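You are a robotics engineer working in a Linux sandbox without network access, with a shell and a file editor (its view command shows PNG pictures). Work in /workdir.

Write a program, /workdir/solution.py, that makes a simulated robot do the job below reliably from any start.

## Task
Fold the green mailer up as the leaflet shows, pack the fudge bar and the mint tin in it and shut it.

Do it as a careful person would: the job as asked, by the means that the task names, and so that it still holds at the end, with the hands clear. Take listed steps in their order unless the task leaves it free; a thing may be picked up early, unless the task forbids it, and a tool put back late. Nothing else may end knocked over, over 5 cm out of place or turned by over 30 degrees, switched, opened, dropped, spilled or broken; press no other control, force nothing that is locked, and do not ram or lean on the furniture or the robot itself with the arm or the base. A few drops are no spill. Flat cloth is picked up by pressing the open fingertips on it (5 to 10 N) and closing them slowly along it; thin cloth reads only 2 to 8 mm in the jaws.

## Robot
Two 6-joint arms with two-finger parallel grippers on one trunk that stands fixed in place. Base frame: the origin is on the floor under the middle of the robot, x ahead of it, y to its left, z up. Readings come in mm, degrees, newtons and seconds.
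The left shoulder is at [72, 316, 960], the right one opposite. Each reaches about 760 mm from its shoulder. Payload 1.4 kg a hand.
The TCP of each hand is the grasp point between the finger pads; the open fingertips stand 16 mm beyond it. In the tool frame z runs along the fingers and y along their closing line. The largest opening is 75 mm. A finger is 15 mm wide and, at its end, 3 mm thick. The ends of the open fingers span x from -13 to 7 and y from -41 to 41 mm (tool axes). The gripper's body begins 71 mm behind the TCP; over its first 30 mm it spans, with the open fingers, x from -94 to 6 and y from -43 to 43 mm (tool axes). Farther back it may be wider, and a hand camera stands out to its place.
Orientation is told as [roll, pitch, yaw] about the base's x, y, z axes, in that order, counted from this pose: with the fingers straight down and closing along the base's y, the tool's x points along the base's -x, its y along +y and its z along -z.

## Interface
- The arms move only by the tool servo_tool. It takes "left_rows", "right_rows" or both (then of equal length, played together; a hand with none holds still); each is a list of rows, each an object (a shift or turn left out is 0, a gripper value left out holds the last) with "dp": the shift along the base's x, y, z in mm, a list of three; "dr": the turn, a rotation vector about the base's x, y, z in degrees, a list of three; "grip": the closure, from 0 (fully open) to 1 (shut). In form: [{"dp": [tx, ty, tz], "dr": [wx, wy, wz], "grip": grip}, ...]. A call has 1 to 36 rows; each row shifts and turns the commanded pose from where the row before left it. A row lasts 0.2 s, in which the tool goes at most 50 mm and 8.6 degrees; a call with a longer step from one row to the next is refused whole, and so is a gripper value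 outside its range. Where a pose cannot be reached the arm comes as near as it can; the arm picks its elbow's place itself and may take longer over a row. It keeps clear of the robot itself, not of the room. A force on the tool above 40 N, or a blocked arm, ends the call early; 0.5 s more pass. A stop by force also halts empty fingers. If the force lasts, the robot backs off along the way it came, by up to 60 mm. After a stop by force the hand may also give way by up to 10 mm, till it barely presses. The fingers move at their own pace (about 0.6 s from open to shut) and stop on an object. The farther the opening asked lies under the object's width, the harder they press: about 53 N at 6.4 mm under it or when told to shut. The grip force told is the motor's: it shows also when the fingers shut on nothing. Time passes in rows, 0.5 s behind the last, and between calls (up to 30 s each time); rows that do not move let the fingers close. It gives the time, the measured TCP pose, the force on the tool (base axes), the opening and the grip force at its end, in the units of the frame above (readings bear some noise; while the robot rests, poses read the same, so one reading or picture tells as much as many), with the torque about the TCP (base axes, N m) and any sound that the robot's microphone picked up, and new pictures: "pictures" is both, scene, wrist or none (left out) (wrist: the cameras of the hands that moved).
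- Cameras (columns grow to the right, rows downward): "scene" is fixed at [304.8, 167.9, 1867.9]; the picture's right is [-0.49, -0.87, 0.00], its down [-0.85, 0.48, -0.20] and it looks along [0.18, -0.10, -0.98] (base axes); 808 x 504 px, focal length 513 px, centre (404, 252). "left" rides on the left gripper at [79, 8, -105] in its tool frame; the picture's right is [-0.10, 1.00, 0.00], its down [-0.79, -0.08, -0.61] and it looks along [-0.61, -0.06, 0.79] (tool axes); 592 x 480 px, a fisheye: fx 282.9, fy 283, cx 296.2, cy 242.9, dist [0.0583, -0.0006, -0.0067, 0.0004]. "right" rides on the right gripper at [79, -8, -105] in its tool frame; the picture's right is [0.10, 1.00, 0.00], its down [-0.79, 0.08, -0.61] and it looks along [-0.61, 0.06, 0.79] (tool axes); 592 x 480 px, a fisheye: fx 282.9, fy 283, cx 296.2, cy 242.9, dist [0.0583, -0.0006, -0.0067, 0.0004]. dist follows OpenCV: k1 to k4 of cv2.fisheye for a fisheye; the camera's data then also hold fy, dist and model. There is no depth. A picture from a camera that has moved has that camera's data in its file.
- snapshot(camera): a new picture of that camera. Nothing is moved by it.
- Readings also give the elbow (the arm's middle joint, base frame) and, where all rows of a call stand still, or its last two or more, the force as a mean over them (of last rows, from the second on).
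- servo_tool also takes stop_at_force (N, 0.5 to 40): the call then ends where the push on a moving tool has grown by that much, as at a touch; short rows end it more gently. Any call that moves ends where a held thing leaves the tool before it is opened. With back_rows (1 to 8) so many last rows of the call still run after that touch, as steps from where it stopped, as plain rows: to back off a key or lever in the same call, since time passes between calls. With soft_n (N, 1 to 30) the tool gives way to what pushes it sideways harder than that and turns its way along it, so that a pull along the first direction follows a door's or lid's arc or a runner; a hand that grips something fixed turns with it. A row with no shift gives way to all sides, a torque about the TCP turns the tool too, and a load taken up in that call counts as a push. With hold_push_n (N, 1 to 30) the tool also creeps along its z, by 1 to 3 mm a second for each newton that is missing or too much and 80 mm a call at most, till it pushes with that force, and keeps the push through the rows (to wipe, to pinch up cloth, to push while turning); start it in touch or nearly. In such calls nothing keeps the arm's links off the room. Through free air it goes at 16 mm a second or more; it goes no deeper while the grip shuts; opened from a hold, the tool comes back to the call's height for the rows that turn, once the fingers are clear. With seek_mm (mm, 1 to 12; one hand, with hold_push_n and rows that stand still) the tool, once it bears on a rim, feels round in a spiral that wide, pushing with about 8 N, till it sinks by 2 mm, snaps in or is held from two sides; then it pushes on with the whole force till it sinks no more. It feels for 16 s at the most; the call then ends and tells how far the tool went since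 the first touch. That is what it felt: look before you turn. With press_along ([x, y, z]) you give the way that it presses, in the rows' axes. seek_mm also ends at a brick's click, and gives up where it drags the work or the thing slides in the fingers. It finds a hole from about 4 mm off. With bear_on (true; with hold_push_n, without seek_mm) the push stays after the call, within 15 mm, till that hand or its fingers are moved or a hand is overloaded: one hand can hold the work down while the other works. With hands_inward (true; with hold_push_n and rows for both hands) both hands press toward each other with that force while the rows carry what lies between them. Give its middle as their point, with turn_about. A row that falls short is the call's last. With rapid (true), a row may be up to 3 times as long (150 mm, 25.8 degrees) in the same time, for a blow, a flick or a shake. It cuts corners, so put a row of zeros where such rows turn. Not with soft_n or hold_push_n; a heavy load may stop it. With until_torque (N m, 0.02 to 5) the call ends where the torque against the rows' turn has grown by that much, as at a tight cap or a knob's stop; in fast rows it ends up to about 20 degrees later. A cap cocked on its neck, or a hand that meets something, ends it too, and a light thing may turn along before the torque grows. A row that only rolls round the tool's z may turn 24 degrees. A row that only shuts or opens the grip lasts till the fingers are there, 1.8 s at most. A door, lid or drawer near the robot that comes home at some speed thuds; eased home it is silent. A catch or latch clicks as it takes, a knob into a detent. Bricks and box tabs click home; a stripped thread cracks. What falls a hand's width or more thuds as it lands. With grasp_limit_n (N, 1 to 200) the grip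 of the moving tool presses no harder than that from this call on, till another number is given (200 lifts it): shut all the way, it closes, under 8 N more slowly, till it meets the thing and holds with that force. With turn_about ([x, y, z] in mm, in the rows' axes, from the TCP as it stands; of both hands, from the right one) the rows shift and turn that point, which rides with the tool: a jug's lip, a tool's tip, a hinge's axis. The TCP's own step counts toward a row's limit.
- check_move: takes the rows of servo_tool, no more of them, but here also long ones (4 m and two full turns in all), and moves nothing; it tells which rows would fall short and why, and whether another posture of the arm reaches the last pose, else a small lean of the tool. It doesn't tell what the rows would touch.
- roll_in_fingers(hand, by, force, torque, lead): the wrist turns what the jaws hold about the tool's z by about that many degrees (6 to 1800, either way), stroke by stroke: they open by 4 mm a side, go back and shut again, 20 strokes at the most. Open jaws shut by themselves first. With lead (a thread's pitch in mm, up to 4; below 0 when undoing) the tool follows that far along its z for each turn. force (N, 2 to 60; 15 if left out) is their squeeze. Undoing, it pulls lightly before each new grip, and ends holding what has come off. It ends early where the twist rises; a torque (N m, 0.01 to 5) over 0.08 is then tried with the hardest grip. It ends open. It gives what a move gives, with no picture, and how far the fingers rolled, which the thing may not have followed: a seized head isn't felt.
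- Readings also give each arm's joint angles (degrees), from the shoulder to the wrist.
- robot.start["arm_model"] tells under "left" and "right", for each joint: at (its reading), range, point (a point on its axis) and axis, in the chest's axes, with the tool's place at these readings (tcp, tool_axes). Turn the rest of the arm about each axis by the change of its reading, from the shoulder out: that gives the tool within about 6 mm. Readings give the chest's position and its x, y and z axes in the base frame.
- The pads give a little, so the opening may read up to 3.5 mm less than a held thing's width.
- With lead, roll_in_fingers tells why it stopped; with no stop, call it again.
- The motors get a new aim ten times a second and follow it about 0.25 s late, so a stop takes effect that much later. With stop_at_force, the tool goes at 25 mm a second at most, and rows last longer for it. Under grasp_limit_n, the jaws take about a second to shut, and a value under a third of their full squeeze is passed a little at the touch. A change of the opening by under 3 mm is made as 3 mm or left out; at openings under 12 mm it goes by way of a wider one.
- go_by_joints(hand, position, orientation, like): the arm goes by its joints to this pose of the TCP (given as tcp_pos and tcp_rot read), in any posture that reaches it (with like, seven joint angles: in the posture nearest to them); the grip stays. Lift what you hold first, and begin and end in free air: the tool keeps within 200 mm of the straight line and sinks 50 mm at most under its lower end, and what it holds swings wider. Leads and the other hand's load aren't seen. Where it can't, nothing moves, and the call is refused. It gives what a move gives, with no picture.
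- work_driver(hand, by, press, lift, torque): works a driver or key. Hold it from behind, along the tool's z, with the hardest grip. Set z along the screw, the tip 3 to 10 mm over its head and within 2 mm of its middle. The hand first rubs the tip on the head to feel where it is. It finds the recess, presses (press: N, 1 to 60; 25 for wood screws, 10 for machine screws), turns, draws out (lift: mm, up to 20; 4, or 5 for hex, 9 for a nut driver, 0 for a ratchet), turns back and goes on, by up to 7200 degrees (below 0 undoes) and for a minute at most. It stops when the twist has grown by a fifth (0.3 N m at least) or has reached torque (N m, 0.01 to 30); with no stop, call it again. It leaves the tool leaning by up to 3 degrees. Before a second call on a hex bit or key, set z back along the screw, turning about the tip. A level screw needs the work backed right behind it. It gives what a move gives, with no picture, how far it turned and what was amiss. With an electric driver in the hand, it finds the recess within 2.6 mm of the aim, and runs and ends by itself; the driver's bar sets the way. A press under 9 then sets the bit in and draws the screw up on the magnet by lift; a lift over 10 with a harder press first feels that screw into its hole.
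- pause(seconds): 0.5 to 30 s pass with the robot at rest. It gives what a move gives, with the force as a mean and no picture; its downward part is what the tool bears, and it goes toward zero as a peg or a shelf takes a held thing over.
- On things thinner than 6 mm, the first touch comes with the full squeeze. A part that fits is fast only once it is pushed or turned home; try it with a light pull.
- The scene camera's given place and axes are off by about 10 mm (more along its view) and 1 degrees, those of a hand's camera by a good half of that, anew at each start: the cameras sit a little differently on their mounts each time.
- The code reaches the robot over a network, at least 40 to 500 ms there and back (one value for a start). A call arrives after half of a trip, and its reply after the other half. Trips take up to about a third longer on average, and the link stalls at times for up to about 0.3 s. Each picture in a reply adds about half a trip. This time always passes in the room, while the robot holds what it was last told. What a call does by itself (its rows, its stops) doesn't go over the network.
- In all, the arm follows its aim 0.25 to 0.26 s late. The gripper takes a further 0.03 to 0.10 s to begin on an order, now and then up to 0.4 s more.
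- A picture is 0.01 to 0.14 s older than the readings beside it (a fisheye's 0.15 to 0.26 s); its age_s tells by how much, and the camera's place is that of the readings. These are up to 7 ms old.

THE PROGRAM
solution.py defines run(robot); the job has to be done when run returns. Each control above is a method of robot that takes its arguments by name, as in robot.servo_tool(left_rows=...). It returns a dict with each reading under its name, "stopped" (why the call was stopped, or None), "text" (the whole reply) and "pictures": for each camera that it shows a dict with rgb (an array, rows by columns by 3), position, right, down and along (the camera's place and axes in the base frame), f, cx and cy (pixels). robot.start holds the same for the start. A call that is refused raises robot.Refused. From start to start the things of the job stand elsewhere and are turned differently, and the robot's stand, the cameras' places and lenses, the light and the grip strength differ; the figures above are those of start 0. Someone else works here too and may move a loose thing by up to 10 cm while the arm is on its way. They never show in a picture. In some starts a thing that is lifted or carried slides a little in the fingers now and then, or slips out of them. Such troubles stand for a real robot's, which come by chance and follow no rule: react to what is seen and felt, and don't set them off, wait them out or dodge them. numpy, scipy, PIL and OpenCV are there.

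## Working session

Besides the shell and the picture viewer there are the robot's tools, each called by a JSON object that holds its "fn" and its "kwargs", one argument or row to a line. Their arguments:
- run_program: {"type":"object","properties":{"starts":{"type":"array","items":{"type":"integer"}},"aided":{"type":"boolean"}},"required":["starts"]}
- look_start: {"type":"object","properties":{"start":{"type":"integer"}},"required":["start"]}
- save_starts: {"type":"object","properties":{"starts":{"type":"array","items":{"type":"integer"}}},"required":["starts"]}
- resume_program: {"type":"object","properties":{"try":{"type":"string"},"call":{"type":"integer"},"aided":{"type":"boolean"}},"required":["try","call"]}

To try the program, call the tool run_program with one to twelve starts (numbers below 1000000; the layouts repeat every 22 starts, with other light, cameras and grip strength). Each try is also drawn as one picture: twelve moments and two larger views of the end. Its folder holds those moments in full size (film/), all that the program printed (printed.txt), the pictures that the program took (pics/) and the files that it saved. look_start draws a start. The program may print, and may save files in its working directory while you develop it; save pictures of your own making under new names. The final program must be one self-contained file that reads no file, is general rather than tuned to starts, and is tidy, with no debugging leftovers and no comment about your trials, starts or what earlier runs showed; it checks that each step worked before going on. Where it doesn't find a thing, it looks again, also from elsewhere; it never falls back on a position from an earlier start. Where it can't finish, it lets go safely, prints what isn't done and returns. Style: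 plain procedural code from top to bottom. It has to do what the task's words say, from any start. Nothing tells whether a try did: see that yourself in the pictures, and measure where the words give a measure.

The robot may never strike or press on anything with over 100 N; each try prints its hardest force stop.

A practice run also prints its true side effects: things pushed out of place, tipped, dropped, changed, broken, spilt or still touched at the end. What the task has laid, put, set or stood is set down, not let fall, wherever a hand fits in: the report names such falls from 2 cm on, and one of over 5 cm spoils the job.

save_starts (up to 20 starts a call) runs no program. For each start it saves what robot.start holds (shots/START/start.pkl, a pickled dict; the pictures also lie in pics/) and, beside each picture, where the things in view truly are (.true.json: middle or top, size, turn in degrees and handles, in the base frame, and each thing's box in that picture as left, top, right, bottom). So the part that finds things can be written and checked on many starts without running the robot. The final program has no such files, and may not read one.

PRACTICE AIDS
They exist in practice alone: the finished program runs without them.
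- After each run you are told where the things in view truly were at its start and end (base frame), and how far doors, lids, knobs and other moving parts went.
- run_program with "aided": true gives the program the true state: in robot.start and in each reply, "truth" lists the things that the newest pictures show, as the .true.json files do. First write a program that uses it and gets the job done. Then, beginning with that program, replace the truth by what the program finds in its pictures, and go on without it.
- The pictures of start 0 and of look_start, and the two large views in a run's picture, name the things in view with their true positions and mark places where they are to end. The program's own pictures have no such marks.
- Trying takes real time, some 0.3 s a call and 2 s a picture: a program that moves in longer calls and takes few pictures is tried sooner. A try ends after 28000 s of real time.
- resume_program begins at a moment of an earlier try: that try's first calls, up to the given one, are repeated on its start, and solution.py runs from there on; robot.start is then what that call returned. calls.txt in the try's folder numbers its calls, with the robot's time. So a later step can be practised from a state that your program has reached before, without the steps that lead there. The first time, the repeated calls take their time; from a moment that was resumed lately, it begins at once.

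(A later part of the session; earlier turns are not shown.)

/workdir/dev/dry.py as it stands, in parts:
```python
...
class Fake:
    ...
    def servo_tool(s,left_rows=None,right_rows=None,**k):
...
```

```bash
cd /workdir && ls runs/063_start0; grep -n "out of reach" runs/063_start0/log.txt | head; echo; grep -n -B14 -A14 -m1 "out of reach" runs/063_start0/log.txt | cut -c1-260; echo; grep -n "reach" runs/063_start0/calls.txt | head -5; sed -n 1,3p runs/063_start0/calls.txt
```

```text
calls.txt
film.png
log.txt
looks
printed.txt
program.py
s00.pkl
s02.pkl
s03.pkl
s06.pkl
s07.pkl
s08.pkl
s09.pkl
s10.pkl
s11.pkl
solution.py
218:232 seat_tabs:1360 r @85,19,14 e0,0,0 F-0,0,0 w16.1/0 box423,2,-89/z1,t0 ri=97  right hand out of reach, approached as far as the arm can: row 1 (row 1: the arm can't take that pose from thi
219:PRINT While rolling the right wall in: a move was cut short: out of reach.
246:263 seat_tabs:1360 r @92,23,14 e0,0,0 F-1,-1,0 w16.2/0 box414,0,-89/z1,t0  right hand out of reach, approached as far as the arm can: row 1 (row 1: the arm can't take that pose from thi
247:PRINT While rolling the right wall in: a move was cut short: out of reach.
270:290 seat_tabs:1360 r @89,24,15 e0,0,0 F1,0,0 w15.9/0 box413,3,-89/z1,t0  right hand out of reach, approached as far as the arm can: row 1 (row 1: the arm can't take that pose from thi
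271:PRINT While rolling the right wall in: a move was cut short: out of reach.

204-218 pinch_wall:1347 r @87,10,21 e-3,-2,1 F-0,0,-1 w13.8/0 box418,2,-90 
205-219 pinch_wall:1348 r @87,10,21 e-3,-2,1 F-1,-0,0 w8.8/23 
206-220 pinch_wall:1347 r @87,10,21 e-3,-2,1 F-1,0,1 w13.8/0 box418,2,-90/z1,t0 
207-221 pinch_wall:1348 r @88,10,21 e-2,-2,1 F-1,-1,0 w8.9/24 box419,1,-91 ri=103 rt=78 
208-222 pinch_wall:1347 r @89,9,20 e-1,-3,-0 F-0,-0,0 w13.9/0 
209-223 pinch_wall:1348 r @88,8,19 e-2,-4,-1 F-1,-0,-0 w8.9/25 box419,1,-91/z1,t0 
210-224 pinch_wall:1347 r @88,9,20 e-2,-3,0 F-0,0,-0 w13.9/0 box419,1,-91 ri=101 
211-225 pinch_wall:1348 r @87,10,21 e-3,-2,1 F-1,0,0 w9.1/17 box419,1,-91/z1,t0 
212-226 seat_tabs:1358 r @86,16,17 e-4,-8,9 F3,-9,14 w9.1/16 box423,2,-89 rt=80 
213-227 press_home:1334 r @85,17,11 e-5,-7,3 F1,-7,16 w9.1/16 B=87  heard: click, click
214-228 press_home:1334 r @85,17,10 e-5,-7,2 F1,-7,22 w9.1/16 
215-229 press_home:1334 r @85,16,9 e-5,-8,1 F1,-7,26 w9.1/16 ri=99 
216-230 press_home:1334 r @85,13,4 e-5,-11,-4 F-0,-5,29 w9.0/16 rt=82 
217-231 press_home:1337 r @86,19,12 e-4,-5,4 F-2,-6,12 w9.1/16 
218:232 seat_tabs:1360 r @85,19,14 e0,0,0 F-0,0,0 w16.1/0 box423,2,-89/z1,t0 ri=97  right hand out of reach, approached as far as the arm can: row 1 (row 1: the arm can't take that pose from thi
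219-PRINT While rolling the right wall in: a move was cut short: out of reach.
220-233 let_go:465 l @-15,-62,16 e-10,-5,-13 F-1,-1,9 w16.4/0 box422,3,-89/z1,t0 
221-234 draw_back:473 l @-69,-65,111 e-2,-2,-3 F0,-0,-1 w16.4/0 box419,5,-90 
222-235 draw_back:473 r @100,-42,87 e14,-14,-28 F1,0,0 w16.1/0 box401,-14,-95 
223-238 withdraw:493 l @-332,-123,190 e1,-1,0 F0,0,-0 w0.0/41 
224-239 withdraw:493 r @329,-118,187 e1,-4,-3 F-0,0,-1 w0.0/27 
225-242 LOCATE n=3 cpu1 395,-17,-95 err 3.7,-2.8,0.1 F=91/88 B=87/88 L=3/0 ro=88/90 ri=90/97  share 0.96 
226-243 grip_front_wall:1257 l @-6,-54,92 e-1,2,3 F-1,-0,0 w40.0/0 
227-244 grip_front_wall:1258 l @-6,-55,32 e-1,1,3 F0,-0,1 w40.0/0 
228-245 grip_card:975 l @-4,-55,32 e1,2,3 F0,-0,-0 w2.4/28 box407,-15,-95/z1,t0 
229-246 grip_front_wall:1261 l @-4,-55,33 e1,2,0 F-0,0,-2 w2.4/27 
230-247 grip_front_wall:1263 l @-2,-56,32 e3,0,-0 F1,3,-1 w2.4/28 box408,-4,-92/z1,t0 
231-248 grip_front_wall:1264 l @-2,-57,29 e3,-1,-0 F-2,-4,14 w2.5/28 box408,-3,-91/z1,t0 
232-249 fold_side_wall:1386 r @90,-18,95 e-0,-3,-0 F0,-0,0 w36.0/0 

1 2.6 s servo_tool
2 4.1 s servo_tool
3 4.3 s snapshot
```

```bash
cd /workdir && cat dev/parts/50_vision.py dev/parts/55_calib.py dev/parts/57_table.py dev/parts/58_locate.py
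```

```text
# ---------------------------------------------------------------- seeing

ITEMS = {"fudge bar": vec(85, 48, 18), "mint tin": vec(76, 48, 18)}
FINGER_POINTS = np.array([[6.0, -39.0, -1.6], [6.0, 39.0, -1.6]])


def given_camera(picture):
    axes = squared_up(np.c_[picture["right"], picture["down"], picture["along"]])
    return np.array(picture["position"]) - vec(0, 0, TABLE_HEIGHT), axes


def hand_camera(hand, joints):
    arm = rig.arms[hand]
    position, axes = true_pose(arm, joints)
    return position + axes @ arm.camera[0], axes @ arm.camera[1]


def project(view, points):
    lens = view.lens
    local = (points - view.camera[0]) @ view.camera[1]
    radius = np.hypot(local[..., 0], local[..., 1]) + 1e-9
    angle = np.arctan2(radius, local[..., 2])
    if "dist" in lens:
        spread = angle * np.polyval([*lens["dist"][::-1], 1], np.minimum(angle, 1.5) ** 2)
    else:
        spread = np.tan(np.minimum(angle, 1.4))
    focal = vec(lens["f"], lens.get("fy", lens["f"]))
    return local[..., :2] * (spread / radius)[..., None] * focal + vec(lens["cx"] - 0.5, lens["cy"] - 0.5)


def sample(image, pixels, order=0):
    return map_coordinates(image, [pixels[..., 1], pixels[..., 0]], order=order, cval=0)


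def closed(image, size):
    """The image with its thin dark lines filled in."""
    return cv2.morphologyEx(image.astype(np.float32), cv2.MORPH_CLOSE, cv2.getStructuringElement(cv2.MORPH_ELLIPSE, (size, size)))


def make_view(name, picture):
    """A picture with its camera's pose, a score for each colour (over 1 where it is that colour),
    and the pixels that no arm hides."""
    view = SimpleNamespace(name=name, lens={k: v for k, v in picture.items() if k != "rgb"},
                           joints={hand: joints_now(hand) for hand in HANDS})
    view.camera = rig.scene_camera if name == "scene" else hand_camera(name, view.joints[name])
    red, green, blue = cv2.split(cv2.GaussianBlur(picture["rgb"].astype(np.float32), (0, 0), 0.7))
    total = red + green + blue + 25
    warmth, redness, pinkness = (red - blue) / total, (red - green) / total, (red + blue - 2 * green) / total
    like_wood = (warmth > 0.1) & (redness > 0.02) & (redness < 0.17) & (total > 200)
    wood_warmth, wood_pinkness, wood_total = (np.median(measure[like_wood]) if like_wood.sum() > 500 else usual
                                              for measure, usual in ((warmth, 0.18), (pinkness, -0.03), (total, 450)))
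    mailer, fudge = np.minimum(-pinkness / 0.11, 1.2 - redness / 0.05), (pinkness - wood_pinkness) / 0.09
    neither = 2 - np.maximum(mailer, fudge)
    view.colour = {
        "mailer": closed(mailer, 5),
        "table": np.minimum((warmth - wood_warmth + 0.18) / 0.1, neither),
        "fudge bar": fudge,
        "mint tin": np.minimum((wood_warmth - warmth) / 0.08, np.minimum(neither, total / wood_total / 0.42)),
    }
    view.brightness = total / wood_total

    view.clear = np.ones(total.shape, np.uint8)
    if name != "scene":
        view.clear[:] = 0
        cv2.circle(view.clear, (round(picture["cx"]), round(picture["cy"])), 305, 1, -1)
        view.clear[385:] = 0
    for hand, arm in rig.arms.items():
        balls = arm_balls(hand, view.joints[hand] + arm.offsets, width_now(hand)) + arm.shift
        distances = np.linalg.norm(balls - view.camera[0], axis=1)
        ahead = (balls - view.camera[0]) @ view.camera[1][:, 2] > 0.3 * distances
        for pixel, radius, distance, shows in zip(project(view, balls), arm.radii, distances, ahead):
            if shows and distance > 62 and not (hand == name and radius > 16):
                size = picture["f"] * (radius + (0 if hand == name else 6)) / distance
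                cv2.circle(view.clear, tuple(pixel.round().astype(int).tolist()), int(size) + 2, 0, -1)
    return view


def take_views(*names):
    return [make_view(name, rig.robot.snapshot(camera=name)["pictures"][name]) for name in names]


def mailer_faces(place, folds):
    """Each panel as (points of its rim, the rim's directions, half its thickness as a vector)."""
    return [(PANELS[name].rim @ axes.T + origin, PANELS[name].direction @ axes.T, axes[:, 2] * CARD / 2)
            for name, (axes, origin) in panel_frames(place, folds).items()]


def make_cuboid(size):
    square = np.array([[-1, -1], [1, -1], [1, 1], [-1, 1]])
    return [along_outline(np.insert(square, axis, side, axis=1) * (size - vec(1, 1, 1)) / 2 + vec(0, 0, size[2] / 2), 6.0)
            for axis in range(3) for side in (-1, 1)]


TIN_TOP = [(x * a, y * b, 17.5) for x, y in ((1, 1), (-1, 1), (-1, -1), (1, -1))
           for a, b in ((37.5, 17), (35.5, 21.5), (31, 23.5))[::x * y]]
COLOURED_FACES = {"fudge bar": make_cuboid(ITEMS["fudge bar"]), "mint tin": [along_outline(np.array(TIN_TOP), 4.0)]}


def item_faces(name, place, height=0.0):
    axes = yawed(place[2])
    return [(rim @ axes.T + vec(place[0], place[1], height), direction @ axes.T, np.zeros(3))
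            for rim, direction in COLOURED_FACES[name]]


def item_points(name, place):
    return np.vstack([face[0] for face in item_faces(name, place)])


def near_rims(view, faces):
    return np.vstack([rim + half * np.sign((view.camera[0] - rim[0]) @ half) for rim, _, half in faces])


def silhouette(view, faces, shrink=1):
    mask = np.zeros([(n + shrink - 1) // shrink for n in view.clear.shape], np.uint8)
    pixels = (project(view, np.vstack([face[0] for face in faces])) * 8 / shrink).round().astype(np.int32)
    for polygon in np.split(pixels, np.cumsum([len(face[0]) for face in faces])[:-1]):
        cv2.fillPoly(mask, [polygon], 1, shift=3)
    return mask


def find_edges(view, faces, colour, reach):
    """Match the model's outline with the edge of a colour.  Gives the rim points' numbers, the pixels found,
    the outward directions there, and how many points should have shown."""
    points = near_rims(view, faces)
    pixels = project(view, points)
    along = project(view, points + np.vstack([face[1] for face in faces])) - pixels
    lengths = np.linalg.norm(along, axis=1)
    normals = np.c_[along[:, 1], -along[:, 0]] / (lengths[:, None] + 1e-9)
    mask = silhouette(view, faces)
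    sides = [sum(sample(mask, pixels + s * d * normals) for d in (3, 5)) for s in (1, -1)]
    normals *= np.where(sides[0] > sides[1], -1, 1)[:, None]
    shows = (np.abs(sides[0].astype(int) - sides[1]) == 2) & (lengths > 0.12)
    shows &= (sample(view.clear, pixels + 4 * normals) > 0) & (sample(view.clear, pixels - 4 * normals) > 0)
    numbers = np.flatnonzero(shows)

    steps = np.arange(-reach - 3, reach + 3.01, 0.5)
    probes = pixels[numbers, None] + steps[:, None] * normals[numbers, None]
    score, free = sample(view.colour[colour], probes, 1), sample(view.clear, probes) > 0
    k = np.arange(6, len(steps) - 6)
    crossing = (score[:, k] >= 1) & (score[:, k + 1] < 1) & (score[:, k - 4] > 1.1) & (score[:, k + 6] < 0.9)
    cost = np.where(crossing & free[:, k + 6], np.abs(steps[k]), np.inf)
    rows = np.flatnonzero(np.isfinite(cost.min(axis=1)))
    best = k[cost[rows].argmin(axis=1)]
    offsets = steps[best] + 0.5 * (score[rows, best] - 1) / (score[rows, best] - score[rows, best + 1])
    found = numbers[rows]
    return found, pixels[found] + offsets[:, None] * normals[found], normals[found], len(numbers)


def edge_errors(view, faces, match):
    numbers, pixels, normals, _ = match
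    return ((project(view, near_rims(view, faces)[numbers]) - pixels) * normals).sum(axis=1)


def fit_outline(views, model, guess, spread, colour, reaches, swaying=()):
    """Adjust the numbers that `model` turns into faces, and the aim of the swaying views' cameras, till the outline
    lies on the colour's edges.  Gives the numbers, and the share of the outline that was found where it should be."""
    count, cameras = len(guess), [view.camera for view in swaying]
    values = guess = np.r_[guess, np.zeros(3 * len(swaying))]
    spread = np.r_[spread, np.full(3 * len(swaying), 0.3)]
    for reach in reaches:
        faces = model(values[:count])
        matches = [find_edges(view, faces, colour, reach) for view in views]

        def misfit(trial):
            for view, (position, axes), sway in zip(swaying, cameras, trial[count:].reshape(-1, 3)):
                view.camera = position, rotation(sway) @ axes
            faces = model(trial[:count])
            return np.concatenate([edge_errors(view, faces, match) for view, match in zip(views, matches)]
                                  + [(trial - guess) / spread])

        values = least_squares(misfit, values, loss="cauchy", f_scale=reach / 3, x_scale=spread, max_nfev=12).x
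        errors = misfit(values)[:-len(values)]
    return values[:count], (np.abs(errors) < 2.5).sum() / max(20, sum(match[3] for match in matches))


def greenness(view):
    """1 where a view shows the mailer's colour, -1 where it shows something else, 0 where it shows nothing or an item."""
    item = (view.colour["fudge bar"] > 1) | (view.colour["mint tin"] > 1)
    return np.where(closed(view.colour["mailer"] > 1, 7), 1, np.where(item, 0, -1)).astype(np.float32) * view.clear


def search_place(views, folds, centre, span, step):
    """The place within `span` (x, y, turn) of `centre` at which the most of the mailer falls on green."""
    points = np.vstack([mailer_points((0, 0, 0), folds)[::9], mailer_points((0, 0, 0), folds, "rim")[::9]])
    grid = np.mgrid[-span[0]:span[0] + 1:step, -span[1]:span[1] + 1:step, 0:1].reshape(3, -1).T + vec(*centre[:2], 0)
    maps = [cv2.GaussianBlur(greenness(view), (0, 0), 3) for view in views]
    best = (-np.inf, None)
    for turn in centre[2] + np.arange(-span[2], span[2] + 1, step / 2):
        placed = grid[:, None] + points @ yawed(turn).T
        scores = sum(sample(image, project(view, placed)).mean(axis=1) for view, image in zip(views, maps))
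        if scores.max() > best[0]:
            best = scores.max(), vec(*grid[scores.argmax(), :2], wrap(turn))
    return best[1]


# ---------------------------------------------------------------- learning where the hands truly are

def fit_camera(view, faces):
    """Move a view's camera till the mailer's outline fits."""
    for reach in (24, 16, 10, 6, 4, 3):
        match = find_edges(view, faces, "mailer", reach)
        position, axes = view.camera

        def misfit(change):
            view.camera = position + change[:3], rotation(change[3:]) @ axes
            return np.r_[edge_errors(view, faces, match), change * reach * vec(1, 1, 1, 5, 5, 5) / 100]

        errors = misfit(least_squares(misfit, np.zeros(6), loss="cauchy", f_scale=reach / 4, max_nfev=15).x)
    return match if (np.abs(errors[:-6]) < 2).sum() > max(60, 0.6 * match[3]) else None


def find_fingertips(views):
    """The pixels of the open fingers' ends: the tops of what is dark in all of a hand's views."""
    backdrop = np.mean([view.brightness for view in views], axis=0)
    tips = []
    for left in (185, 320):
        window = cv2.resize(backdrop[165:265, left:left + 100], None, fx=4, fy=4, interpolation=cv2.INTER_CUBIC)
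        dark = window < 0.5 * (np.percentile(window, 3) + np.percentile(window[:120], 20))
        _, labels, stats, _ = cv2.connectedComponentsWithStats(dark.astype(np.uint8))
        rows, columns = np.nonzero(labels == 1 + stats[1:, cv2.CC_STAT_AREA].argmax())
        top = rows < rows.min() + 8
        tips.append((vec(columns[top].mean(), rows[top].mean()) - 1.5) / 4 + (left, 165))
    if not 130 < np.linalg.norm(tips[0] - tips[1]) < 190:
        raise Failed("the fingertips don't show in the hand's camera")
    return np.array(tips)


def adjust_arms(views):
    """Fit the arms' joint offsets, their shifts, the cameras' mounts and the blank's place to views of the flat blank."""
    flat = dict.fromkeys(PANELS, 0.0)
    faces = mailer_faces(box.place, flat)
    matches = []
    for view in views:
        seen_at = search_place([view], flat, box.place, (60, 60, 15), 10)
        turn = yawed(box.place[2] - seen_at[2])
        view.camera = vec(*box.place[:2], 0) + turn @ (view.camera[0] - vec(*seen_at[:2], 0)), turn @ view.camera[1]
        matches.append(fit_camera(view, faces))
    views, matches = [v for v, m in zip(views, matches) if m], [m for m in matches if m]
    if min(sum(view.name == hand for view in views) for hand in HANDS) < 4:
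        raise Failed("the hands' cameras don't see enough of the mailer")
    tips = {hand: find_fingertips([view for view in views if view.name == hand]) for hand in HANDS}
    lenses = {view.name: view.lens for view in views}
    place = box.place.copy()
    spread = np.r_[np.tile(np.repeat([0.7, 3, 12, 10, 0.7, 1.5], 3), 2), 30, 30, 5]

    def misfit(change):
        errors = [change / spread]
        for hand, own in zip(HANDS, (change[:18], change[18:36])):
            arm = rig.arms[hand]
            arm.offsets, arm.shift, arm.tip_shift = own[:6], own[6:9], own[15:]
            arm.camera = arm.mount[0] + own[9:12], arm.mount[1] @ rotation(own[12:15])
            in_tool = SimpleNamespace(lens=lenses[hand], camera=arm.camera)
            errors.append(2 * (project(in_tool, FINGER_POINTS) - tips[hand]).ravel())
        box.place = place + change[36:]
        faces = mailer_faces(box.place, flat)
        for view, match in zip(views, matches):
            view.camera = hand_camera(view.name, view.joints[view.name])
            errors.append(0.3 * edge_errors(view, faces, match))
        return np.concatenate(errors)

    change = least_squares(misfit, np.zeros(39), x_scale=spread, max_nfev=8).x
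    change = least_squares(misfit, change, x_scale=spread, loss="soft_l1", max_nfev=10).x
    if np.median(np.abs(misfit(change)[47:])) > 0.3 * 1.6:
        raise Failed("the hands' pictures don't agree with each other")
    return views


def lookout_poses(hand, count):
    """Poses, as unlike each other as can be, from which the hand's camera looks at the flat blank."""
    arm, obstacles, target = rig.arms[hand], obstacle_points(), on_box(0, 50, 0)
    options = []
    for heading in range(-75, 76, 25):
        for lean in (-15, 10, 30, 50):
            for back in (-20, 0, 20):
                axes = tool_axes(heading, SIDE[hand] * lean, back)
                sight = axes @ arm.mount[1] @ unit(vec(0, -0.25, 1))
                for distance in (260, 330, 400):
                    position = target - distance * sight - axes @ arm.mount[0]
                    joints = posture(hand, (position, axes)) if sight[2] < -0.5 and position[2] > 70 else None
                    if joints is not None and min(room_clearance(hand, joints, OPEN, obstacles) - 25,
                                                  self_clearance(hand, joints, OPEN)) > 15:
                        options.append((joints, (position, axes)))
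                        break
    chosen = []
    while options and len(chosen) < count:
        taken = [arm.aim] + [joints for joints, _ in chosen]
        novelty = [min(np.linalg.norm((joints - other) * vec(1, 1, 1, 1, 1, 0.5)) for other in taken) for joints, _ in options]
        chosen.append(options.pop(int(np.argmax(novelty))))
    return [pose for _, pose in sorted(chosen, key=lambda option: option[0][5])]


def get_ready(robot):
    rig.robot, rig.reply, rig.clicks = robot, robot.start, 0
    rig.arms = {hand: load_arm(hand) for hand in HANDS}
    for hand, arm in rig.arms.items():
        (position, axes), camera = true_pose(arm, arm.zero), given_camera(robot.start["pictures"][hand])
        arm.mount = arm.camera = (camera[0] - position) @ axes, axes.T @ camera[1]
    rig.scene_camera = given_camera(robot.start["pictures"]["scene"])
    rig.items = {}
    rig.fixtures = np.mgrid[620:621, -450:451:25, 20:321:25].reshape(3, -1).T.astype(float)
    box.folds = dict.fromkeys(PANELS, 0.0)
    box.place, box.latched = vec(400, 0, 0), set()


def calibrate(count):
    """Find the flat blank, and use it as a target for both hands' cameras.  Gives their views."""
    for hand in HANDS:
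        rest(hand)
    first = take_views("scene", *HANDS)
    box.place = search_place(first, box.folds, vec(420, 50, 0), (220, 380, 180), 20)
    views = []
    for hand in HANDS:
        for pose in lookout_poses(hand, count):
            travel(hand, stop(*pose, OPEN), hold=0.4)
            views += take_views(hand)
        rest(hand)
    scene, = take_views("scene")
    near = cv2.dilate(silhouette(scene, mailer_faces(box.place, box.folds)), np.ones((25, 25))) * scene.clear * first[0].clear
    before, after = ((view.colour["mailer"] > 1) & (near > 0) for view in (first[0], scene))
    if (before != after).sum() > 0.04 * after.sum():
        raise Failed("the blank has been moved")
    views = adjust_arms(views)
    if fit_camera(scene, mailer_faces(box.place, box.folds)):
        rig.scene_camera = scene.camera
    return views


def map_table(views):
    """Find the table's near edge and ends, and the foot of the leaflet that stands at its back."""
    xs, ys = np.arange(120, 850, 5), np.arange(-750, 751, 5)
    grid = np.stack([*np.meshgrid(xs, ys, indexing="ij"), np.zeros((len(xs), len(ys)))], axis=-1)
    votes = np.zeros((2, len(xs), len(ys)))
    for view in views:
        pixels, sight = project(view, grid), grid - view.camera[0]
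        weight = sample(view.clear, pixels) * (sight[..., 2] / np.linalg.norm(sight, axis=-1)) ** 4
        votes += weight * [sample(view.colour["table"], pixels) > 1, sample(view.colour["mailer"], pixels) < 1]
    wood = votes[0] > 0.3 * votes[1] + 1e-3
    wood = cv2.morphologyEx(wood.astype(np.uint8), cv2.MORPH_OPEN, np.ones((5, 5))) > 0
    middle = np.abs(ys) < 450
    near = np.percentile(xs[wood[:, middle].argmax(axis=0)], 35)
    strip = wood[(xs > near + 20) & (xs < near + 220)].mean(axis=0) > 0.4
    behind = xs > near + 370
    blank = np.zeros(wood.shape, np.uint8)
    for rim, _, _ in mailer_faces(box.place, box.folds):
        cv2.fillPoly(blank, [((rim[:, 1::-1] - (ys[0], xs[0])) / 5).round().astype(np.int32)], 1)
    solid = ~wood & (cv2.dilate(blank, np.ones((5, 5))) == 0)
    solid = cv2.morphologyEx(solid.astype(np.uint8), cv2.MORPH_OPEN, np.ones((5, 25))) > 0
    rows = np.flatnonzero(behind & solid[:, np.abs(ys) < 380].any(axis=1))
    far = xs[rows[0]] if len(rows) else near + 430
    rig.table = SimpleNamespace(near=near, far=far, right=ys[strip].min(), left=ys[strip].max())
    rig.fixtures = np.mgrid[far:far + 1, -450:451:25, 20:321:25].reshape(3, -1).T.astype(float)



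# ---------------------------------------------------------------- finding the mailer and the items again

def overlap(views, maps, faces):
    return sum((silhouette(view, faces, 2) * image).sum() for view, image in zip(views, maps))


def fit_mailer(views, names, span):
    """The mailer's place, its folds with the named ones measured, and the share of its outline that fits.
    The hands' views are lined up with the mailer on the way."""
    folds, maps = dict(box.folds), [greenness(view)[::2, ::2] for view in views]
    swaying = [view for view in views if view.name in HANDS]
    place = search_place(views, folds, box.place, span, span[0] // 6)
    place = fit_outline(views, lambda values: mailer_faces(values, folds), place, vec(10, 10, 4), "mailer", (15, 9, 6), swaying)[0]
    for name in names + names[:-1][::-1]:
        angles = box.folds[name] + np.arange(-144, 110, 6)
        angles = angles[(angles > (-50 if "ear" in name else -6)) & (angles < (12 if name == "floor" else 125))]
        folds[name] = max(angles, key=lambda angle: overlap(views, maps, mailer_faces(place, {**folds, name: angle}))
                          - len(PANELS[name].face) / 30 * abs(angle - box.folds[name]))
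    values, share = fit_outline(views, lambda values: mailer_faces(values[:3], {**folds, **dict(zip(names, values[3:]))}),
                                np.r_[place, [folds[name] for name in names]], np.r_[10, 10, 4, [3] * len(names)],
                                "mailer", (7, 4, 3), swaying)
    folds.update({name: np.clip(angle, folds[name] - 5, folds[name] + 5) for name, angle in zip(names, values[3:])})
    return values[:3], folds, share


def looks():
    """Ever more views of the table: first with the hands at rest, then from other places."""
    for hand in HANDS:
        rest(hand)
    views = take_views("scene", *HANDS)
    yield views
    for x, y, heading in ((330, 440, 25), (340, 170, -20)):
        for hand in HANDS:
            travel(hand, stop(vec(x, -y * SIDE[hand], 215), tool_axes(-heading * SIDE[hand], 0, 12), 0), hold=0.4)
            views = views + take_views(hand)
            rest(hand)
        yield views


def in_mailer(place):
    return box.folds["left outer"] > 60 and (np.abs((place - box.place) @ yawed(box.place[2]))[:2] < (85, 55)).all()


def past_walls(view):
    """The view without what the mailer's raised panels hide."""
    raised = [(np.maximum(rim, (-np.inf, -np.inf, 20)),) for rim, _, _ in mailer_faces(box.place, box.folds) if rim[:, 2].max() > 30]
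    hidden = cv2.dilate(silhouette(view, raised), np.ones((3, 3))) if raised else 0
    return SimpleNamespace(**{**vars(view), "clear": view.clear * (1 - hidden)})


def fit_item(name, views):
    """An item's place on the table or in the mailer, or None if the views don't show it."""
    table, (length, width, height) = rig.table, ITEMS[name]
    views = [past_walls(view) for view in views]
    xs, ys = np.arange(table.near - 20, table.far, 4), np.arange(table.right - 12, table.left + 13, 4)
    grid = np.stack([*np.meshgrid(xs, ys, indexing="ij"), np.full((len(xs), len(ys)), height)], axis=-1)
    shown, seen = np.zeros((2, len(xs), len(ys)), np.float32)
    for view in views:
        pixels, sight = project(view, grid), grid - view.camera[0]
        weight = sample(view.clear, pixels) * (sight[..., 2] / np.linalg.norm(sight, axis=-1)) ** 2
        shown += weight * sample(closed(view.colour[name] > 1, 5), pixels)
        seen += weight
    best = (0.5, None)
    for turn in range(-90, 90, 10):
        local = np.abs(np.mgrid[-68:69:4, -68:69:4].transpose(1, 2, 0) @ yawed(turn)[:2, :2])
        beyond = (local - vec(length, width) / 2).max(axis=2)
        inside, around = ([cv2.filter2D(image, -1, part / part.sum(), borderType=cv2.BORDER_CONSTANT) for image in (shown, seen)]
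                          for part in (beyond < 0, (beyond > 6) & (beyond < 18)))
        scores = inside[0] / (inside[1] + 0.05) - 2 * around[0] / (around[1] + 0.01)
        if scores.max() > best[0]:
            best = scores.max(), vec(*grid.reshape(-1, 3)[scores.argmax(), :2], turn)
    if best[1] is None:
        return None
    floor = CARD if in_mailer(best[1]) else 0
    return fit_outline(views, lambda values: item_faces(name, values, floor), best[1], vec(4, 4, 4), name, (8, 5, 3))[0]


def locate(names=(), items=()):
    """Bring the mailer's place, the named folds and the named items up to date."""
    names = [name for name in names if not (box.latched and name in ("front", "back"))]
    for views in looks():
        missing = ["mailer"]
        for span in ((30, 30, 10), (132, 132, 44)):
            lined_up = [SimpleNamespace(**vars(view)) for view in views]
            place, folds, share = fit_mailer(lined_up, names, span)
            if share > 0.6:
                box.place, box.folds = place, folds
                places = {name: fit_item(name, lined_up) for name in items}
                rig.items.update({name: place for name, place in places.items() if place is not None})
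                missing = [name for name, place in places.items() if place is None]
                break
        if not missing:
            return
    raise Failed(f"the {missing[0]} doesn't show as it should")
```

```bash
cd /workdir && for s in 0 2 6 8 11 13 15 16 17; do echo "== $s"; grep -n -B2 -A1 "seat_tabs:1360" runs/063_start$s/log.txt | cut -c1-170 | head -10; done; cat runs/063_start0/printed.txt | head -20
```

```text
== 0
216-230 press_home:1334 r @85,13,4 e-5,-11,-4 F-0,-5,29 w9.0/16 rt=82 
217-231 press_home:1337 r @86,19,12 e-4,-5,4 F-2,-6,12 w9.1/16 
218:232 seat_tabs:1360 r @85,19,14 e0,0,0 F-0,0,0 w16.1/0 box423,2,-89/z1,t0 ri=97  right hand out of reach, approached as far as the arm can: row 1 (row 1: the arm can't
219-PRINT While rolling the right wall in: a move was cut short: out of reach.
--
244-261 press_home:1334 r @91,19,7 e1,-5,-1 F3,-6,29 w9.2/11 ri=90 rt=90 
245-262 press_home:1337 r @92,22,11 e2,-2,3 F2,-7,13 w9.2/11 
246:263 seat_tabs:1360 r @92,23,14 e0,0,0 F-1,-1,0 w16.2/0 box414,0,-89/z1,t0  right hand out of reach, approached as far as the arm can: row 1 (row 1: the arm can't take
247-PRINT While rolling the right wall in: a move was cut short: out of reach.
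--
== 2
228-245 press_home:1334 r @86,19,16 e-4,-5,8 F3,-12,27 w8.8/32 box414,1,-87 ri=109 
229-246 press_home:1337 r @86,21,18 e-4,-3,10 F2,-11,16 w8.8/32 
230:247 seat_tabs:1360 r @88,20,13 e-2,-4,5 F3,-6,13 w15.8/1 
231-248 press_home:1334 r @87,18,11 e-3,-6,3 F3,-4,21 w16.0/1 
--
248-265 press_home:1334 r @87,18,9 e-3,-6,1 F1,-7,28 w9.0/16 
249-266 press_home:1337 r @89,21,12 e-1,-3,4 F1,-7,13 w9.0/16 
250:267 seat_tabs:1360 r @88,21,11 e-2,-3,3 F2,-3,9 w16.0/0 B=88 
251-268 press_home:1334 r @85,19,9 e-5,-5,1 F-0,-4,17 w16.0/0 ri=93 rt=88 
--
== 6
234-251 press_home:1334 r @89,22,8 e-1,-2,-0 F3,-9,29 w9.0/20 
235-252 press_home:1337 r @87,25,14 e-3,1,6 F1,-5,9 w9.0/20 
236:253 seat_tabs:1360 r @85,25,13 e-5,1,5 F-0,-3,9 w16.1/0 
237-254 press_home:1334 r @84,24,11 e-6,-0,3 F1,-3,16 w16.1/0 ri=97 rt=82 
--
277-294 press_home:1334 l @-89,20,11 e1,-4,3 F-2,-8,26 w9.2/20 lt=80 li=100 
278-295 press_home:1337 l @-89,22,14 e1,-2,6 F-0,-6,12 w9.0/20 
279:296 seat_tabs:1360 l @-88,21,13 e2,-3,5 F-1,-4,10 w16.1/0 B=89 
280-297 press_home:1334 l @-87,20,10 e4,-4,2 F-2,-4,16 w16.1/0 lt=89 li=91 
== 8
226-241 press_home:1334 r @86,21,11 e-4,-3,3 F1,-6,27 w9.2/10 rt=85 ri=96 
227-242 press_home:1337 r @86,23,13 e-4,-1,5 F2,-5,9 w9.2/10 
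228:243 seat_tabs:1360 r @84,23,13 e-6,-1,5 F1,-4,9 w16.2/0 
229-244 press_home:1334 r @83,22,12 e-7,-2,4 F-0,-3,16 w16.2/0 rt=89 ri=92 
--
261-276 press_home:1334 l @-88,19,15 e2,-5,7 F-5,-12,28 w8.8/32 lt=75 li=106 
262-277 press_home:1337 l @-87,21,17 e3,-3,9 F-4,-10,16 w8.8/32 box390,-2,-93 
263:278 seat_tabs:1360 l @-86,19,11 e4,-5,3 F-1,-4,10 w15.8/0 lt=87 li=92 B=89  heard: click, click
264-279 press_home:1334 l @-86,18,8 e4,-6,0 F-3,-6,16 w16.0/0 lt=89 
== 11
226-244 press_home:1334 r @90,13,10 e-0,-11,2 F1,-6,26 w9.2/9 ri=96 rt=84 
227-245 press_home:1337 r @90,15,12 e0,-9,4 F3,-9,14 w9.2/8 
228:246 seat_tabs:1360 r @89,15,13 e0,0,0 F0,0,-0 w16.2/0 box401,6,-88/z1,t0  right hand out of reach, approached as far as the arm can: row 1 (row 1: the arm can't take 
229-PRINT While rolling the right wall in: a move was cut short: out of reach.
--
257-278 press_home:1334 r @87,19,8 e-3,-5,-0 F1,-4,29 w9.2/15 ri=96 rt=84 
258-279 press_home:1337 r @87,24,14 e-3,0,6 F1,-6,9 w9.2/15 
259:280 seat_tabs:1360 r @85,24,14 e-5,0,6 F1,-3,10 w16.1/0 
260-281 press_home:1334 r @82,23,12 e-8,-1,4 F-0,-3,16 w16.1/0 ri=92 rt=88 
--
== 13
229-246 press_home:1334 r @86,18,12 e-4,-6,4 F2,-11,27 w9.2/20 B=87 
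230-247 press_home:1337 r @86,20,16 e-4,-4,8 F3,-8,12 w9.0/19 
231:248 seat_tabs:1360 r @89,18,10 e-1,-6,2 F1,-4,9 w16.0/0 
232-249 press_home:1334 r @88,18,7 e-2,-6,-1 F2,-3,16 w16.0/0 rt=88 ri=92 
--
266-283 press_home:1334 l @-85,18,11 e5,-6,3 F-3,-11,28 w9.2/21 
267-284 press_home:1337 l @-85,21,16 e5,-3,8 F-1,-4,10 w9.0/19 
268:285 seat_tabs:1360 l @-84,20,12 e6,-4,4 F-1,-4,10 w16.0/0 B=89 li=92 lt=87 
269-286 press_home:1334 l @-82,19,10 e8,-5,3 F-0,-4,17 w16.0/0 lt=89 
== 15
227-242 press_home:1334 r @83,18,2 e-7,-6,-6 F1,-7,28 w9.0/17 
228-243 press_home:1337 r @84,26,12 e-6,2,4 F1,-6,12 w9.1/17 
229:244 seat_tabs:1360 r @83,27,15 e0,0,0 F-0,0,1 w16.0/0 box407,-3,-87/z1,t0 ri=99  right hand out of reach, approached as far as the arm can: row 1 (row 1: the arm can'
230-PRINT While rolling the right wall in: a move was cut short: out of reach.
--
256-274 press_home:1334 r @85,20,6 e-5,-4,-2 F1,-6,27 w9.2/11 
257-275 press_home:1337 r @87,24,11 e-3,0,3 F-2,-3,10 w9.2/10 
258:276 seat_tabs:1360 r @87,26,13 e0,0,0 F0,-0,-0 w16.2/0 box402,-2,-89/z1,t0  right hand out of reach, approached as far as the arm can: row 1 (row 1: the arm can't tak
259-PRINT While rolling the right wall in: a move was cut short: out of reach.
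--
== 16
205-217 press_home:1334 r @87,15,8 e-3,-9,0 F1,-9,29 w9.2/10 
206-218 press_home:1337 r @87,18,15 e-3,-6,7 F2,-8,12 w9.2/10 
207:219 seat_tabs:1360 r @84,18,14 e-6,-6,6 F2,-7,13 w16.2/1 box407,8,-87 rt=82 ri=97 
208-220 press_home:1334 r @83,17,12 e-7,-7,4 F3,-7,19 w16.2/0 rt=84 
--
242-254 press_home:1334 l @-84,15,1 e6,-9,-7 F-0,-4,26 w2.8/9 
243-255 press_home:1337 l @-85,19,6 e5,-5,-2 F1,-3,7 w2.8/9 
244:256 seat_tabs:1360 l @-83,20,8 e0,0,0 F1,-1,-0 w15.8/0 box398,-2,-92/z1,t0 lfe=89 lbe=86  left hand out of reach, approached as far as the arm can: row 1 (row 1: the 
245-PRINT While rolling the left wall in: a move was cut short: out of reach.
--
== 17
217-233 press_home:1334 r @84,16,7 e-6,-8,-1 F-2,-6,28 w9.2/8 
218-234 press_home:1337 r @85,19,11 e-5,-5,3 F1,-6,11 w9.2/9 
219:235 seat_tabs:1360 r @83,20,13 e0,0,0 F-1,0,1 w16.2/0 box403,-3,-87/z1,t0 ri=98  right hand out of reach, approached as far as the arm can: row 1 (row 1: the arm can'
220-PRINT While rolling the right wall in: a move was cut short: out of reach.
--
244-263 press_home:1334 r @87,15,3 e-3,-9,-5 F-3,-2,28 w9.0/10 box407,-2,-85/z1,t0  stops so far: 1, the hardest at 66 N
245-264 press_home:1337 r @87,21,10 e-3,-3,2 F1,-7,9 w9.2/10 box407,-2,-85 rt=82 ri=98  stops so far: 1, the hardest at 66 N
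246:265 seat_tabs:1360 r @86,21,12 e0,0,0 F2,0,0 w16.2/0 box407,-2,-85/z1,t0  right hand out of reach, approached as far as the arm can: row 1 (row 1: the arm can't take 
247-PRINT While rolling the right wall in: a move was cut short: out of reach.
--
While rolling the right wall in: a move was cut short: out of reach.
While rolling the right wall in: a move was cut short: out of reach.
While rolling the right wall in: a move was cut short: out of reach.
Stopped: rolling the right wall in didn't work. Not done: rolling the right wall in, rolling the left wall in, packing the fudge bar, packing the mint tin, folding the right wing, folding the left wing, folding the tuck, shutting the lid
```

```bash
cd /workdir && grep -n -B6 -A5 -m1 "out of reach" runs/063_start5/log.txt | cut -c1-250; cat > solution.py <<'EOF'
import numpy as np
def show(tag,r):
    print(tag,r['right_tcp_pos'],r['right_tcp_rot'],r['right_wrist_force'],r['right_width'],r['right_joint angles'],r['stopped'])
    for l in r['text'].split('\n'):
        if l.strip() and not l.startswith(('t:','left_','right_','chest','left joints','right joints','truth','stopped')): print('   ',l[:600])
def run(robot):
    show('start',robot.start)
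    rows=[{'dp':[0,0,0],'dr':[0,0,0],'grip':1-16/75},{'dp':[0,0,0]},{'dp':[0,0,0]}]
    print(robot.check_move(right_rows=rows)['text'][:600])
    show('open',robot.servo_tool(right_rows=rows))
    show('zero',robot.servo_tool(right_rows=[{'dp':[0,0,0]}]*3))
    show('tiny',robot.servo_tool(right_rows=[{'dp':[0,0,0.5]}]*2))
    show('up',robot.servo_tool(right_rows=[{'dp':[0,0,10]}]*10))
EOF
```

```text
130-147 looks:878 r @-6,-290,187 e-0,2,-3 F0,0,0 w0.0/0 
131-150 LOCATE n=3 cpu1 323,-61,-2 err 1.0,0.0,0.3 F=21/22 B=72/73 L=2/0 lbe=-10/-12 lfe=3/0 rbe=-11/-12 rfe=-1/-0  share 0.91 
132-== s07 call 150 t=274
133--- 7 folding the front wall up
134-151 fold_front_wall:1200 r @18,-144,55 e0,0,-0 F-0,-0,1 w0.0/0 
135-152 fold_front_wall:1201 l @-27,11,35 e1,-1,5 F0,1,1 w0.0/0 
136:153 fold_front_wall:1201 l @-26,12,20 e0,0,0 F1,-1,1 w0.0/0  left hand out of reach, approached as far as the arm can: row 2 (row 2: the arm would meet the robot's body; s
137-PRINT While folding the front wall up: a move was cut short: out of reach.
138-154 draw_back:473 r @16,-203,142 e-1,0,-0 F0,0,-1 w0.0/0 
139-155 draw_back:473 l @-50,18,129 e-2,3,-8 F1,1,-0 w0.0/0 
140-158 withdraw:493 r @-22,-269,189 e0,0,-1 F1,0,1 w0.0/0 
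141-159 withdraw:493 l @-48,389,189 e2,-1,-1 F-0,-0,-0 w0.0/0 
```

{"fn": "resume_program", "kwargs": {
  "try": "063_start0",
  "call": 231,
  "aided": true
}}

```text
start 0: the program ran to its end; ended at 469 s after 5 calls; force stops 0; side effects: favour front is still touched; picture: runs/064_start0/film.png
truly, at the start (base frame, mm): green mailer middle [486.0, 256.0, 741.0], turned -158.0 degrees; fudge bar middle [556.0, 480.0, 749.0], turned -37.0 degrees; green mailer inside top [487.0, 253.0, 743.0], turned -158.0 degrees; mint tin middle [545.0, -157.0, 749.0], turned 26.0 degrees; chocolate mousse middle [400.0, -600.0, 769.0], turned -90.0 degrees; green mailer right front ear middle [347.0, 295.0, 741.0], turned to -0.0 degrees (shut 90.0, open 0.0); pistachio mousse middle [400.0, -675.0, 769.0], turned -90.0 degrees; green mailer front wall middle [454.0, 338.0, 741.0], turned to 0.0 degrees (shut 90.0, open 0.0); green mailer right inner wall middle [305.0, 185.0, 741.0], turned to -0.0 degrees (shut 90.0, open 0.0); green mailer right wall top middle [337.0, 198.0, 741.0], turned to -0.0 degrees (shut 90.0, open 0.0); green mailer right outer wall middle [370.0, 210.0, 741.0], turned to -0.0 degrees (shut 90.0, open 0.0); raspberry mousse middle [400.0, -750.0, 769.0], turned -90.0 degrees; green mailer left front ear middle [561.0, 379.0, 741.0], turned to -0.0 degrees (shut 90.0, open 0.0)
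truly, at the end (base frame, mm): green mailer middle [422.0, -2.0, 742.0], turned -91.0 degrees; fudge bar middle [556.0, 480.0, 749.0], turned -37.0 degrees; green mailer inside top [426.0, -2.0, 743.0], turned -91.0 degrees; mint tin middle [402.0, -433.0, 749.0], turned 0.0 degrees; green mailer front wall middle [365.0, -1.0, 773.0], turned to 88.9 degrees (shut 90.0, open 0.0); green mailer right wall top middle [419.0, -92.0, 805.0], turned to 85.6 degrees (shut 90.0, open 0.0); green mailer right inner wall middle [420.0, -89.0, 774.0], turned to 93.7 degrees (shut 90.0, open 0.0); green mailer right outer wall middle [420.0, -96.0, 773.0], turned to 89.6 degrees (shut 90.0, open 0.0); green mailer right front ear middle [388.0, -92.0, 772.0], turned to 89.5 degrees (shut 90.0, open 0.0); green mailer right lid wing middle [478.0, -109.0, 860.0], turned to 1.3 degrees (shut 90.0, open 0.0); green mailer left front ear middle [391.0, 86.0, 772.0], turned to 95.4 degrees (shut 90.0, open 0.0); green mailer right back ear middle [452.0, -93.0, 773.0], turned to 89.5 degrees (shut 90.0, open 0.0); green mailer back wall middle [479.0, -3.0, 774.0], turned to 88.1 degrees (shut 90.0, open 0.0); green mailer left back ear middle [456.0, 87.0, 773.0], turned to 90.0 degrees (shut 90.0, open 0.0); green mailer lid middle [481.0, -3.0, 860.0], turned to 1.0 degrees (shut 90.0, open 0.0); green mailer left outer wall middle [425.0, 123.0, 742.0], turned to 0.3 degrees (shut 90.0, open 0.0)
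truly, parts that move: green mailer right front ear turns from 90 (shut) to 0 (open) degrees: -0 at the start, -7.4 to 156.8 on the way, 89.5 at the end; green mailer front wall turns from 90 (shut) to 0 (open) degrees: 0 at the start, 0 to 138.5 on the way, 88.9 at the end; green mailer right inner wall turns from 90 (shut) to 0 (open) degrees: -0 at the start, -0 to 110 on the way, 93.7 at the end; green mailer right wall top turns from 90 (shut) to 0 (open) degrees: -0 at the start, -0.1 to 97.2 on the way, 85.6 at the end; green mailer right outer wall turns from 90 (shut) to 0 (open) degrees: -0 at the start, -0.1 to 90 on the way, 89.6 at the end; green mailer left front ear turns from 90 (shut) to 0 (open) degrees: -0 at the start, -7.4 to 165.6 on the way, 95.4 at the end; green mailer right back ear turns from 90 (shut) to 0 (open) degrees: 0 at the start, -29.2 to 148 on the way, 89.5 at the end; green mailer back wall turns from 90 (shut) to 0 (open) degrees: -0 at the start, -0 to 148.6 on the way, 88.1 at the end
start [422.3, -78.1, 774.2] [1.6, -46.0, 0.0] [-5.5, 1.8, 12.1] 9.1 [38.5, 31.5, 0.0, 127.5, -18.9, 115.2, 28.5] None
every row is in reach
open [422.6, -76.9, 775.9] [1.1, -46.4, 0.5] [0.0, 0.8, 0.0] 16.1 [38.8, 31.3, 0.0, 127.4, -18.7, 115.7, 28.4] None
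    right hand out of reach, approached as far as the arm can: row 1 (row 1: the arm can't take that pose from this posture; short by 0.0 mm and 5.0 degrees)
zero [422.6, -76.9, 775.9] [1.1, -46.4, 0.5] [0.2, 0.7, 0.7] 16.1 [38.8, 31.3, 0.0, 127.4, -18.7, 115.7, 28.4] None
tiny [424.3, -75.8, 777.3] [5.3, -50.0, -2.4] [-5.8, -0.8, 16.0] 16.1 [38.8, 31.3, 0.0, 131.2, -27.3, 115.6, 28.0] None
up [407.2, -89.0, 847.6] [1.7, -45.9, 0.3] [0.6, 0.4, -1.1] 16.1 [38.5, 15.5, 0.0, 128.5, -3.9, 114.9, 28.3] None
```

```bash
cd /workdir && cat > solution.py <<'EOF'
import numpy as np
def show(tag,r):
    print(tag,r['right_tcp_pos'],r['right_tcp_rot'],r['right_wrist_force'],r['right_width'],r['stopped'])
    for l in r['text'].split('\n'):
        if l.strip() and not l.startswith(('t:','left_','right_','chest','left joints','right joints','truth','stopped')): print('   ',l[:600])
def run(robot):
    show('start',robot.start)
    rows=[{'dp':[0,0,-0.4],'dr':[0,0,0],'grip':1-16/75},{'dp':[0,0,-0.4]},{'dp':[0,0,-0.4]}]
    show('open',robot.servo_tool(right_rows=rows))
    show('zero',robot.servo_tool(right_rows=[{'dp':[0,0,0]}]*3))
    for i in range(4):
        show('ease',robot.servo_tool(right_rows=[{'dp':[1,1,2]}]*2))
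        show('zero',robot.servo_tool(right_rows=[{'dp':[0,0,0]}]*2))
    show('up',robot.servo_tool(right_rows=[{'dp':[0,0,10]}]*10))
EOF
```

```text
(no output)
```

{"fn": "resume_program", "kwargs": {
  "try": "063_start0",
  "call": 231,
  "aided": true
}}

```text
start 0: the program ran to its end; ended at 477 s after 11 calls; force stops 0; side effects: favour front is still touched; picture: runs/065_start0/film.png
truly, at the start (base frame, mm): green mailer middle [486.0, 256.0, 741.0], turned -158.0 degrees; fudge bar middle [556.0, 480.0, 749.0], turned -37.0 degrees; green mailer inside top [487.0, 253.0, 743.0], turned -158.0 degrees; mint tin middle [545.0, -157.0, 749.0], turned 26.0 degrees; chocolate mousse middle [400.0, -600.0, 769.0], turned -90.0 degrees; green mailer right front ear middle [347.0, 295.0, 741.0], turned to -0.0 degrees (shut 90.0, open 0.0); pistachio mousse middle [400.0, -675.0, 769.0], turned -90.0 degrees; green mailer front wall middle [454.0, 338.0, 741.0], turned to 0.0 degrees (shut 90.0, open 0.0); green mailer right inner wall middle [305.0, 185.0, 741.0], turned to -0.0 degrees (shut 90.0, open 0.0); green mailer right wall top middle [337.0, 198.0, 741.0], turned to -0.0 degrees (shut 90.0, open 0.0); green mailer right outer wall middle [370.0, 210.0, 741.0], turned to -0.0 degrees (shut 90.0, open 0.0); raspberry mousse middle [400.0, -750.0, 769.0], turned -90.0 degrees; green mailer left front ear middle [561.0, 379.0, 741.0], turned to -0.0 degrees (shut 90.0, open 0.0)
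truly, at the end (base frame, mm): green mailer middle [423.0, 2.0, 742.0], turned -90.0 degrees; fudge bar middle [556.0, 480.0, 749.0], turned -37.0 degrees; green mailer inside top [427.0, 2.0, 743.0], turned -90.0 degrees; mint tin middle [402.0, -433.0, 749.0], turned 0.0 degrees; green mailer front wall middle [366.0, 1.0, 773.0], turned to 88.7 degrees (shut 90.0, open 0.0); green mailer right wall top middle [424.0, -88.0, 805.0], turned to 82.2 degrees (shut 90.0, open 0.0); green mailer right lid wing middle [483.0, -103.0, 860.0], turned to 1.3 degrees (shut 90.0, open 0.0); green mailer right inner wall middle [424.0, -85.0, 774.0], turned to 97.1 degrees (shut 90.0, open 0.0); green mailer left front ear middle [390.0, 89.0, 772.0], turned to 95.4 degrees (shut 90.0, open 0.0); green mailer right outer wall middle [424.0, -92.0, 773.0], turned to 89.6 degrees (shut 90.0, open 0.0); green mailer right front ear middle [392.0, -89.0, 772.0], turned to 89.5 degrees (shut 90.0, open 0.0); green mailer lid middle [483.0, 2.0, 859.0], turned to 1.0 degrees (shut 90.0, open 0.0); green mailer back wall middle [481.0, 2.0, 773.0], turned to 88.0 degrees (shut 90.0, open 0.0); green mailer left back ear middle [455.0, 92.0, 772.0], turned to 90.0 degrees (shut 90.0, open 0.0); green mailer left outer wall middle [422.0, 127.0, 742.0], turned to 0.3 degrees (shut 90.0, open 0.0); green mailer tuck flap middle [484.0, 2.0, 942.0], turned to 1.0 degrees (shut 90.0, open 0.0)
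truly, parts that move: green mailer right front ear turns from 90 (shut) to 0 (open) degrees: -0 at the start, -0 to 89.9 on the way, 89.5 at the end; green mailer front wall turns from 90 (shut) to 0 (open) degrees: 0 at the start, 0 to 88.7 on the way, 88.7 at the end; green mailer right inner wall turns from 90 (shut) to 0 (open) degrees: -0 at the start, -0 to 97.1 on the way, 97.1 at the end; green mailer right wall top turns from 90 (shut) to 0 (open) degrees: -0 at the start, -0 to 82.6 on the way, 82.2 at the end; green mailer right outer wall turns from 90 (shut) to 0 (open) degrees: -0 at the start, -0 to 90.3 on the way, 89.6 at the end; green mailer left front ear turns from 90 (shut) to 0 (open) degrees: -0 at the start, -0 to 95.4 on the way, 95.4 at the end; green mailer back wall turns from 90 (shut) to 0 (open) degrees: 87.9 at the start, 87.9 to 88 on the way, 88 at the end; green mailer right lid wing turns from 90 (shut) to 0 (open) degrees: 1.3 at the start, 1.3 to 1.3 on the way, 1.3 at the end
start [422.3, -78.1, 774.2] [1.6, -46.0, 0.0] [-5.5, 1.8, 12.1] 9.1 None
open [421.8, -76.1, 773.0] [2.9, -45.7, -1.1] [-4.6, -0.3, 11.8] 15.9 None
zero [421.8, -76.0, 773.0] [2.9, -45.7, -1.1] [-5.2, -1.5, 12.5] 15.9 None
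ease [421.7, -76.5, 772.6] [2.3, -44.9, -0.6] [-6.5, -1.8, 11.1] 16.1 None
zero [421.6, -76.4, 772.6] [2.3, -44.9, -0.6] [-5.1, -1.0, 10.4] 15.9 None
ease [421.0, -77.9, 772.4] [1.5, -44.3, -0.2] [-2.3, -1.5, 5.9] 15.9 None
zero [421.0, -77.9, 772.4] [1.5, -44.3, -0.2] [-3.4, -1.8, 6.0] 15.9 None
ease [419.6, -79.4, 771.9] [0.7, -43.4, 0.2] [-1.6, -2.2, 4.2] 15.9 None
zero [419.5, -79.5, 771.7] [0.7, -43.4, 0.2] [-2.8, -2.0, 4.1] 15.9 None
ease [419.8, -79.0, 771.7] [0.1, -42.8, 0.5] [-2.2, -0.3, 1.9] 16.1 None
zero [419.8, -79.0, 771.6] [0.1, -42.8, 0.5] [-2.8, -0.6, 2.2] 16.1 None
up [417.3, -81.9, 860.3] [-0.7, -41.6, 0.9] [0.3, 0.5, -1.2] 16.1 None
```

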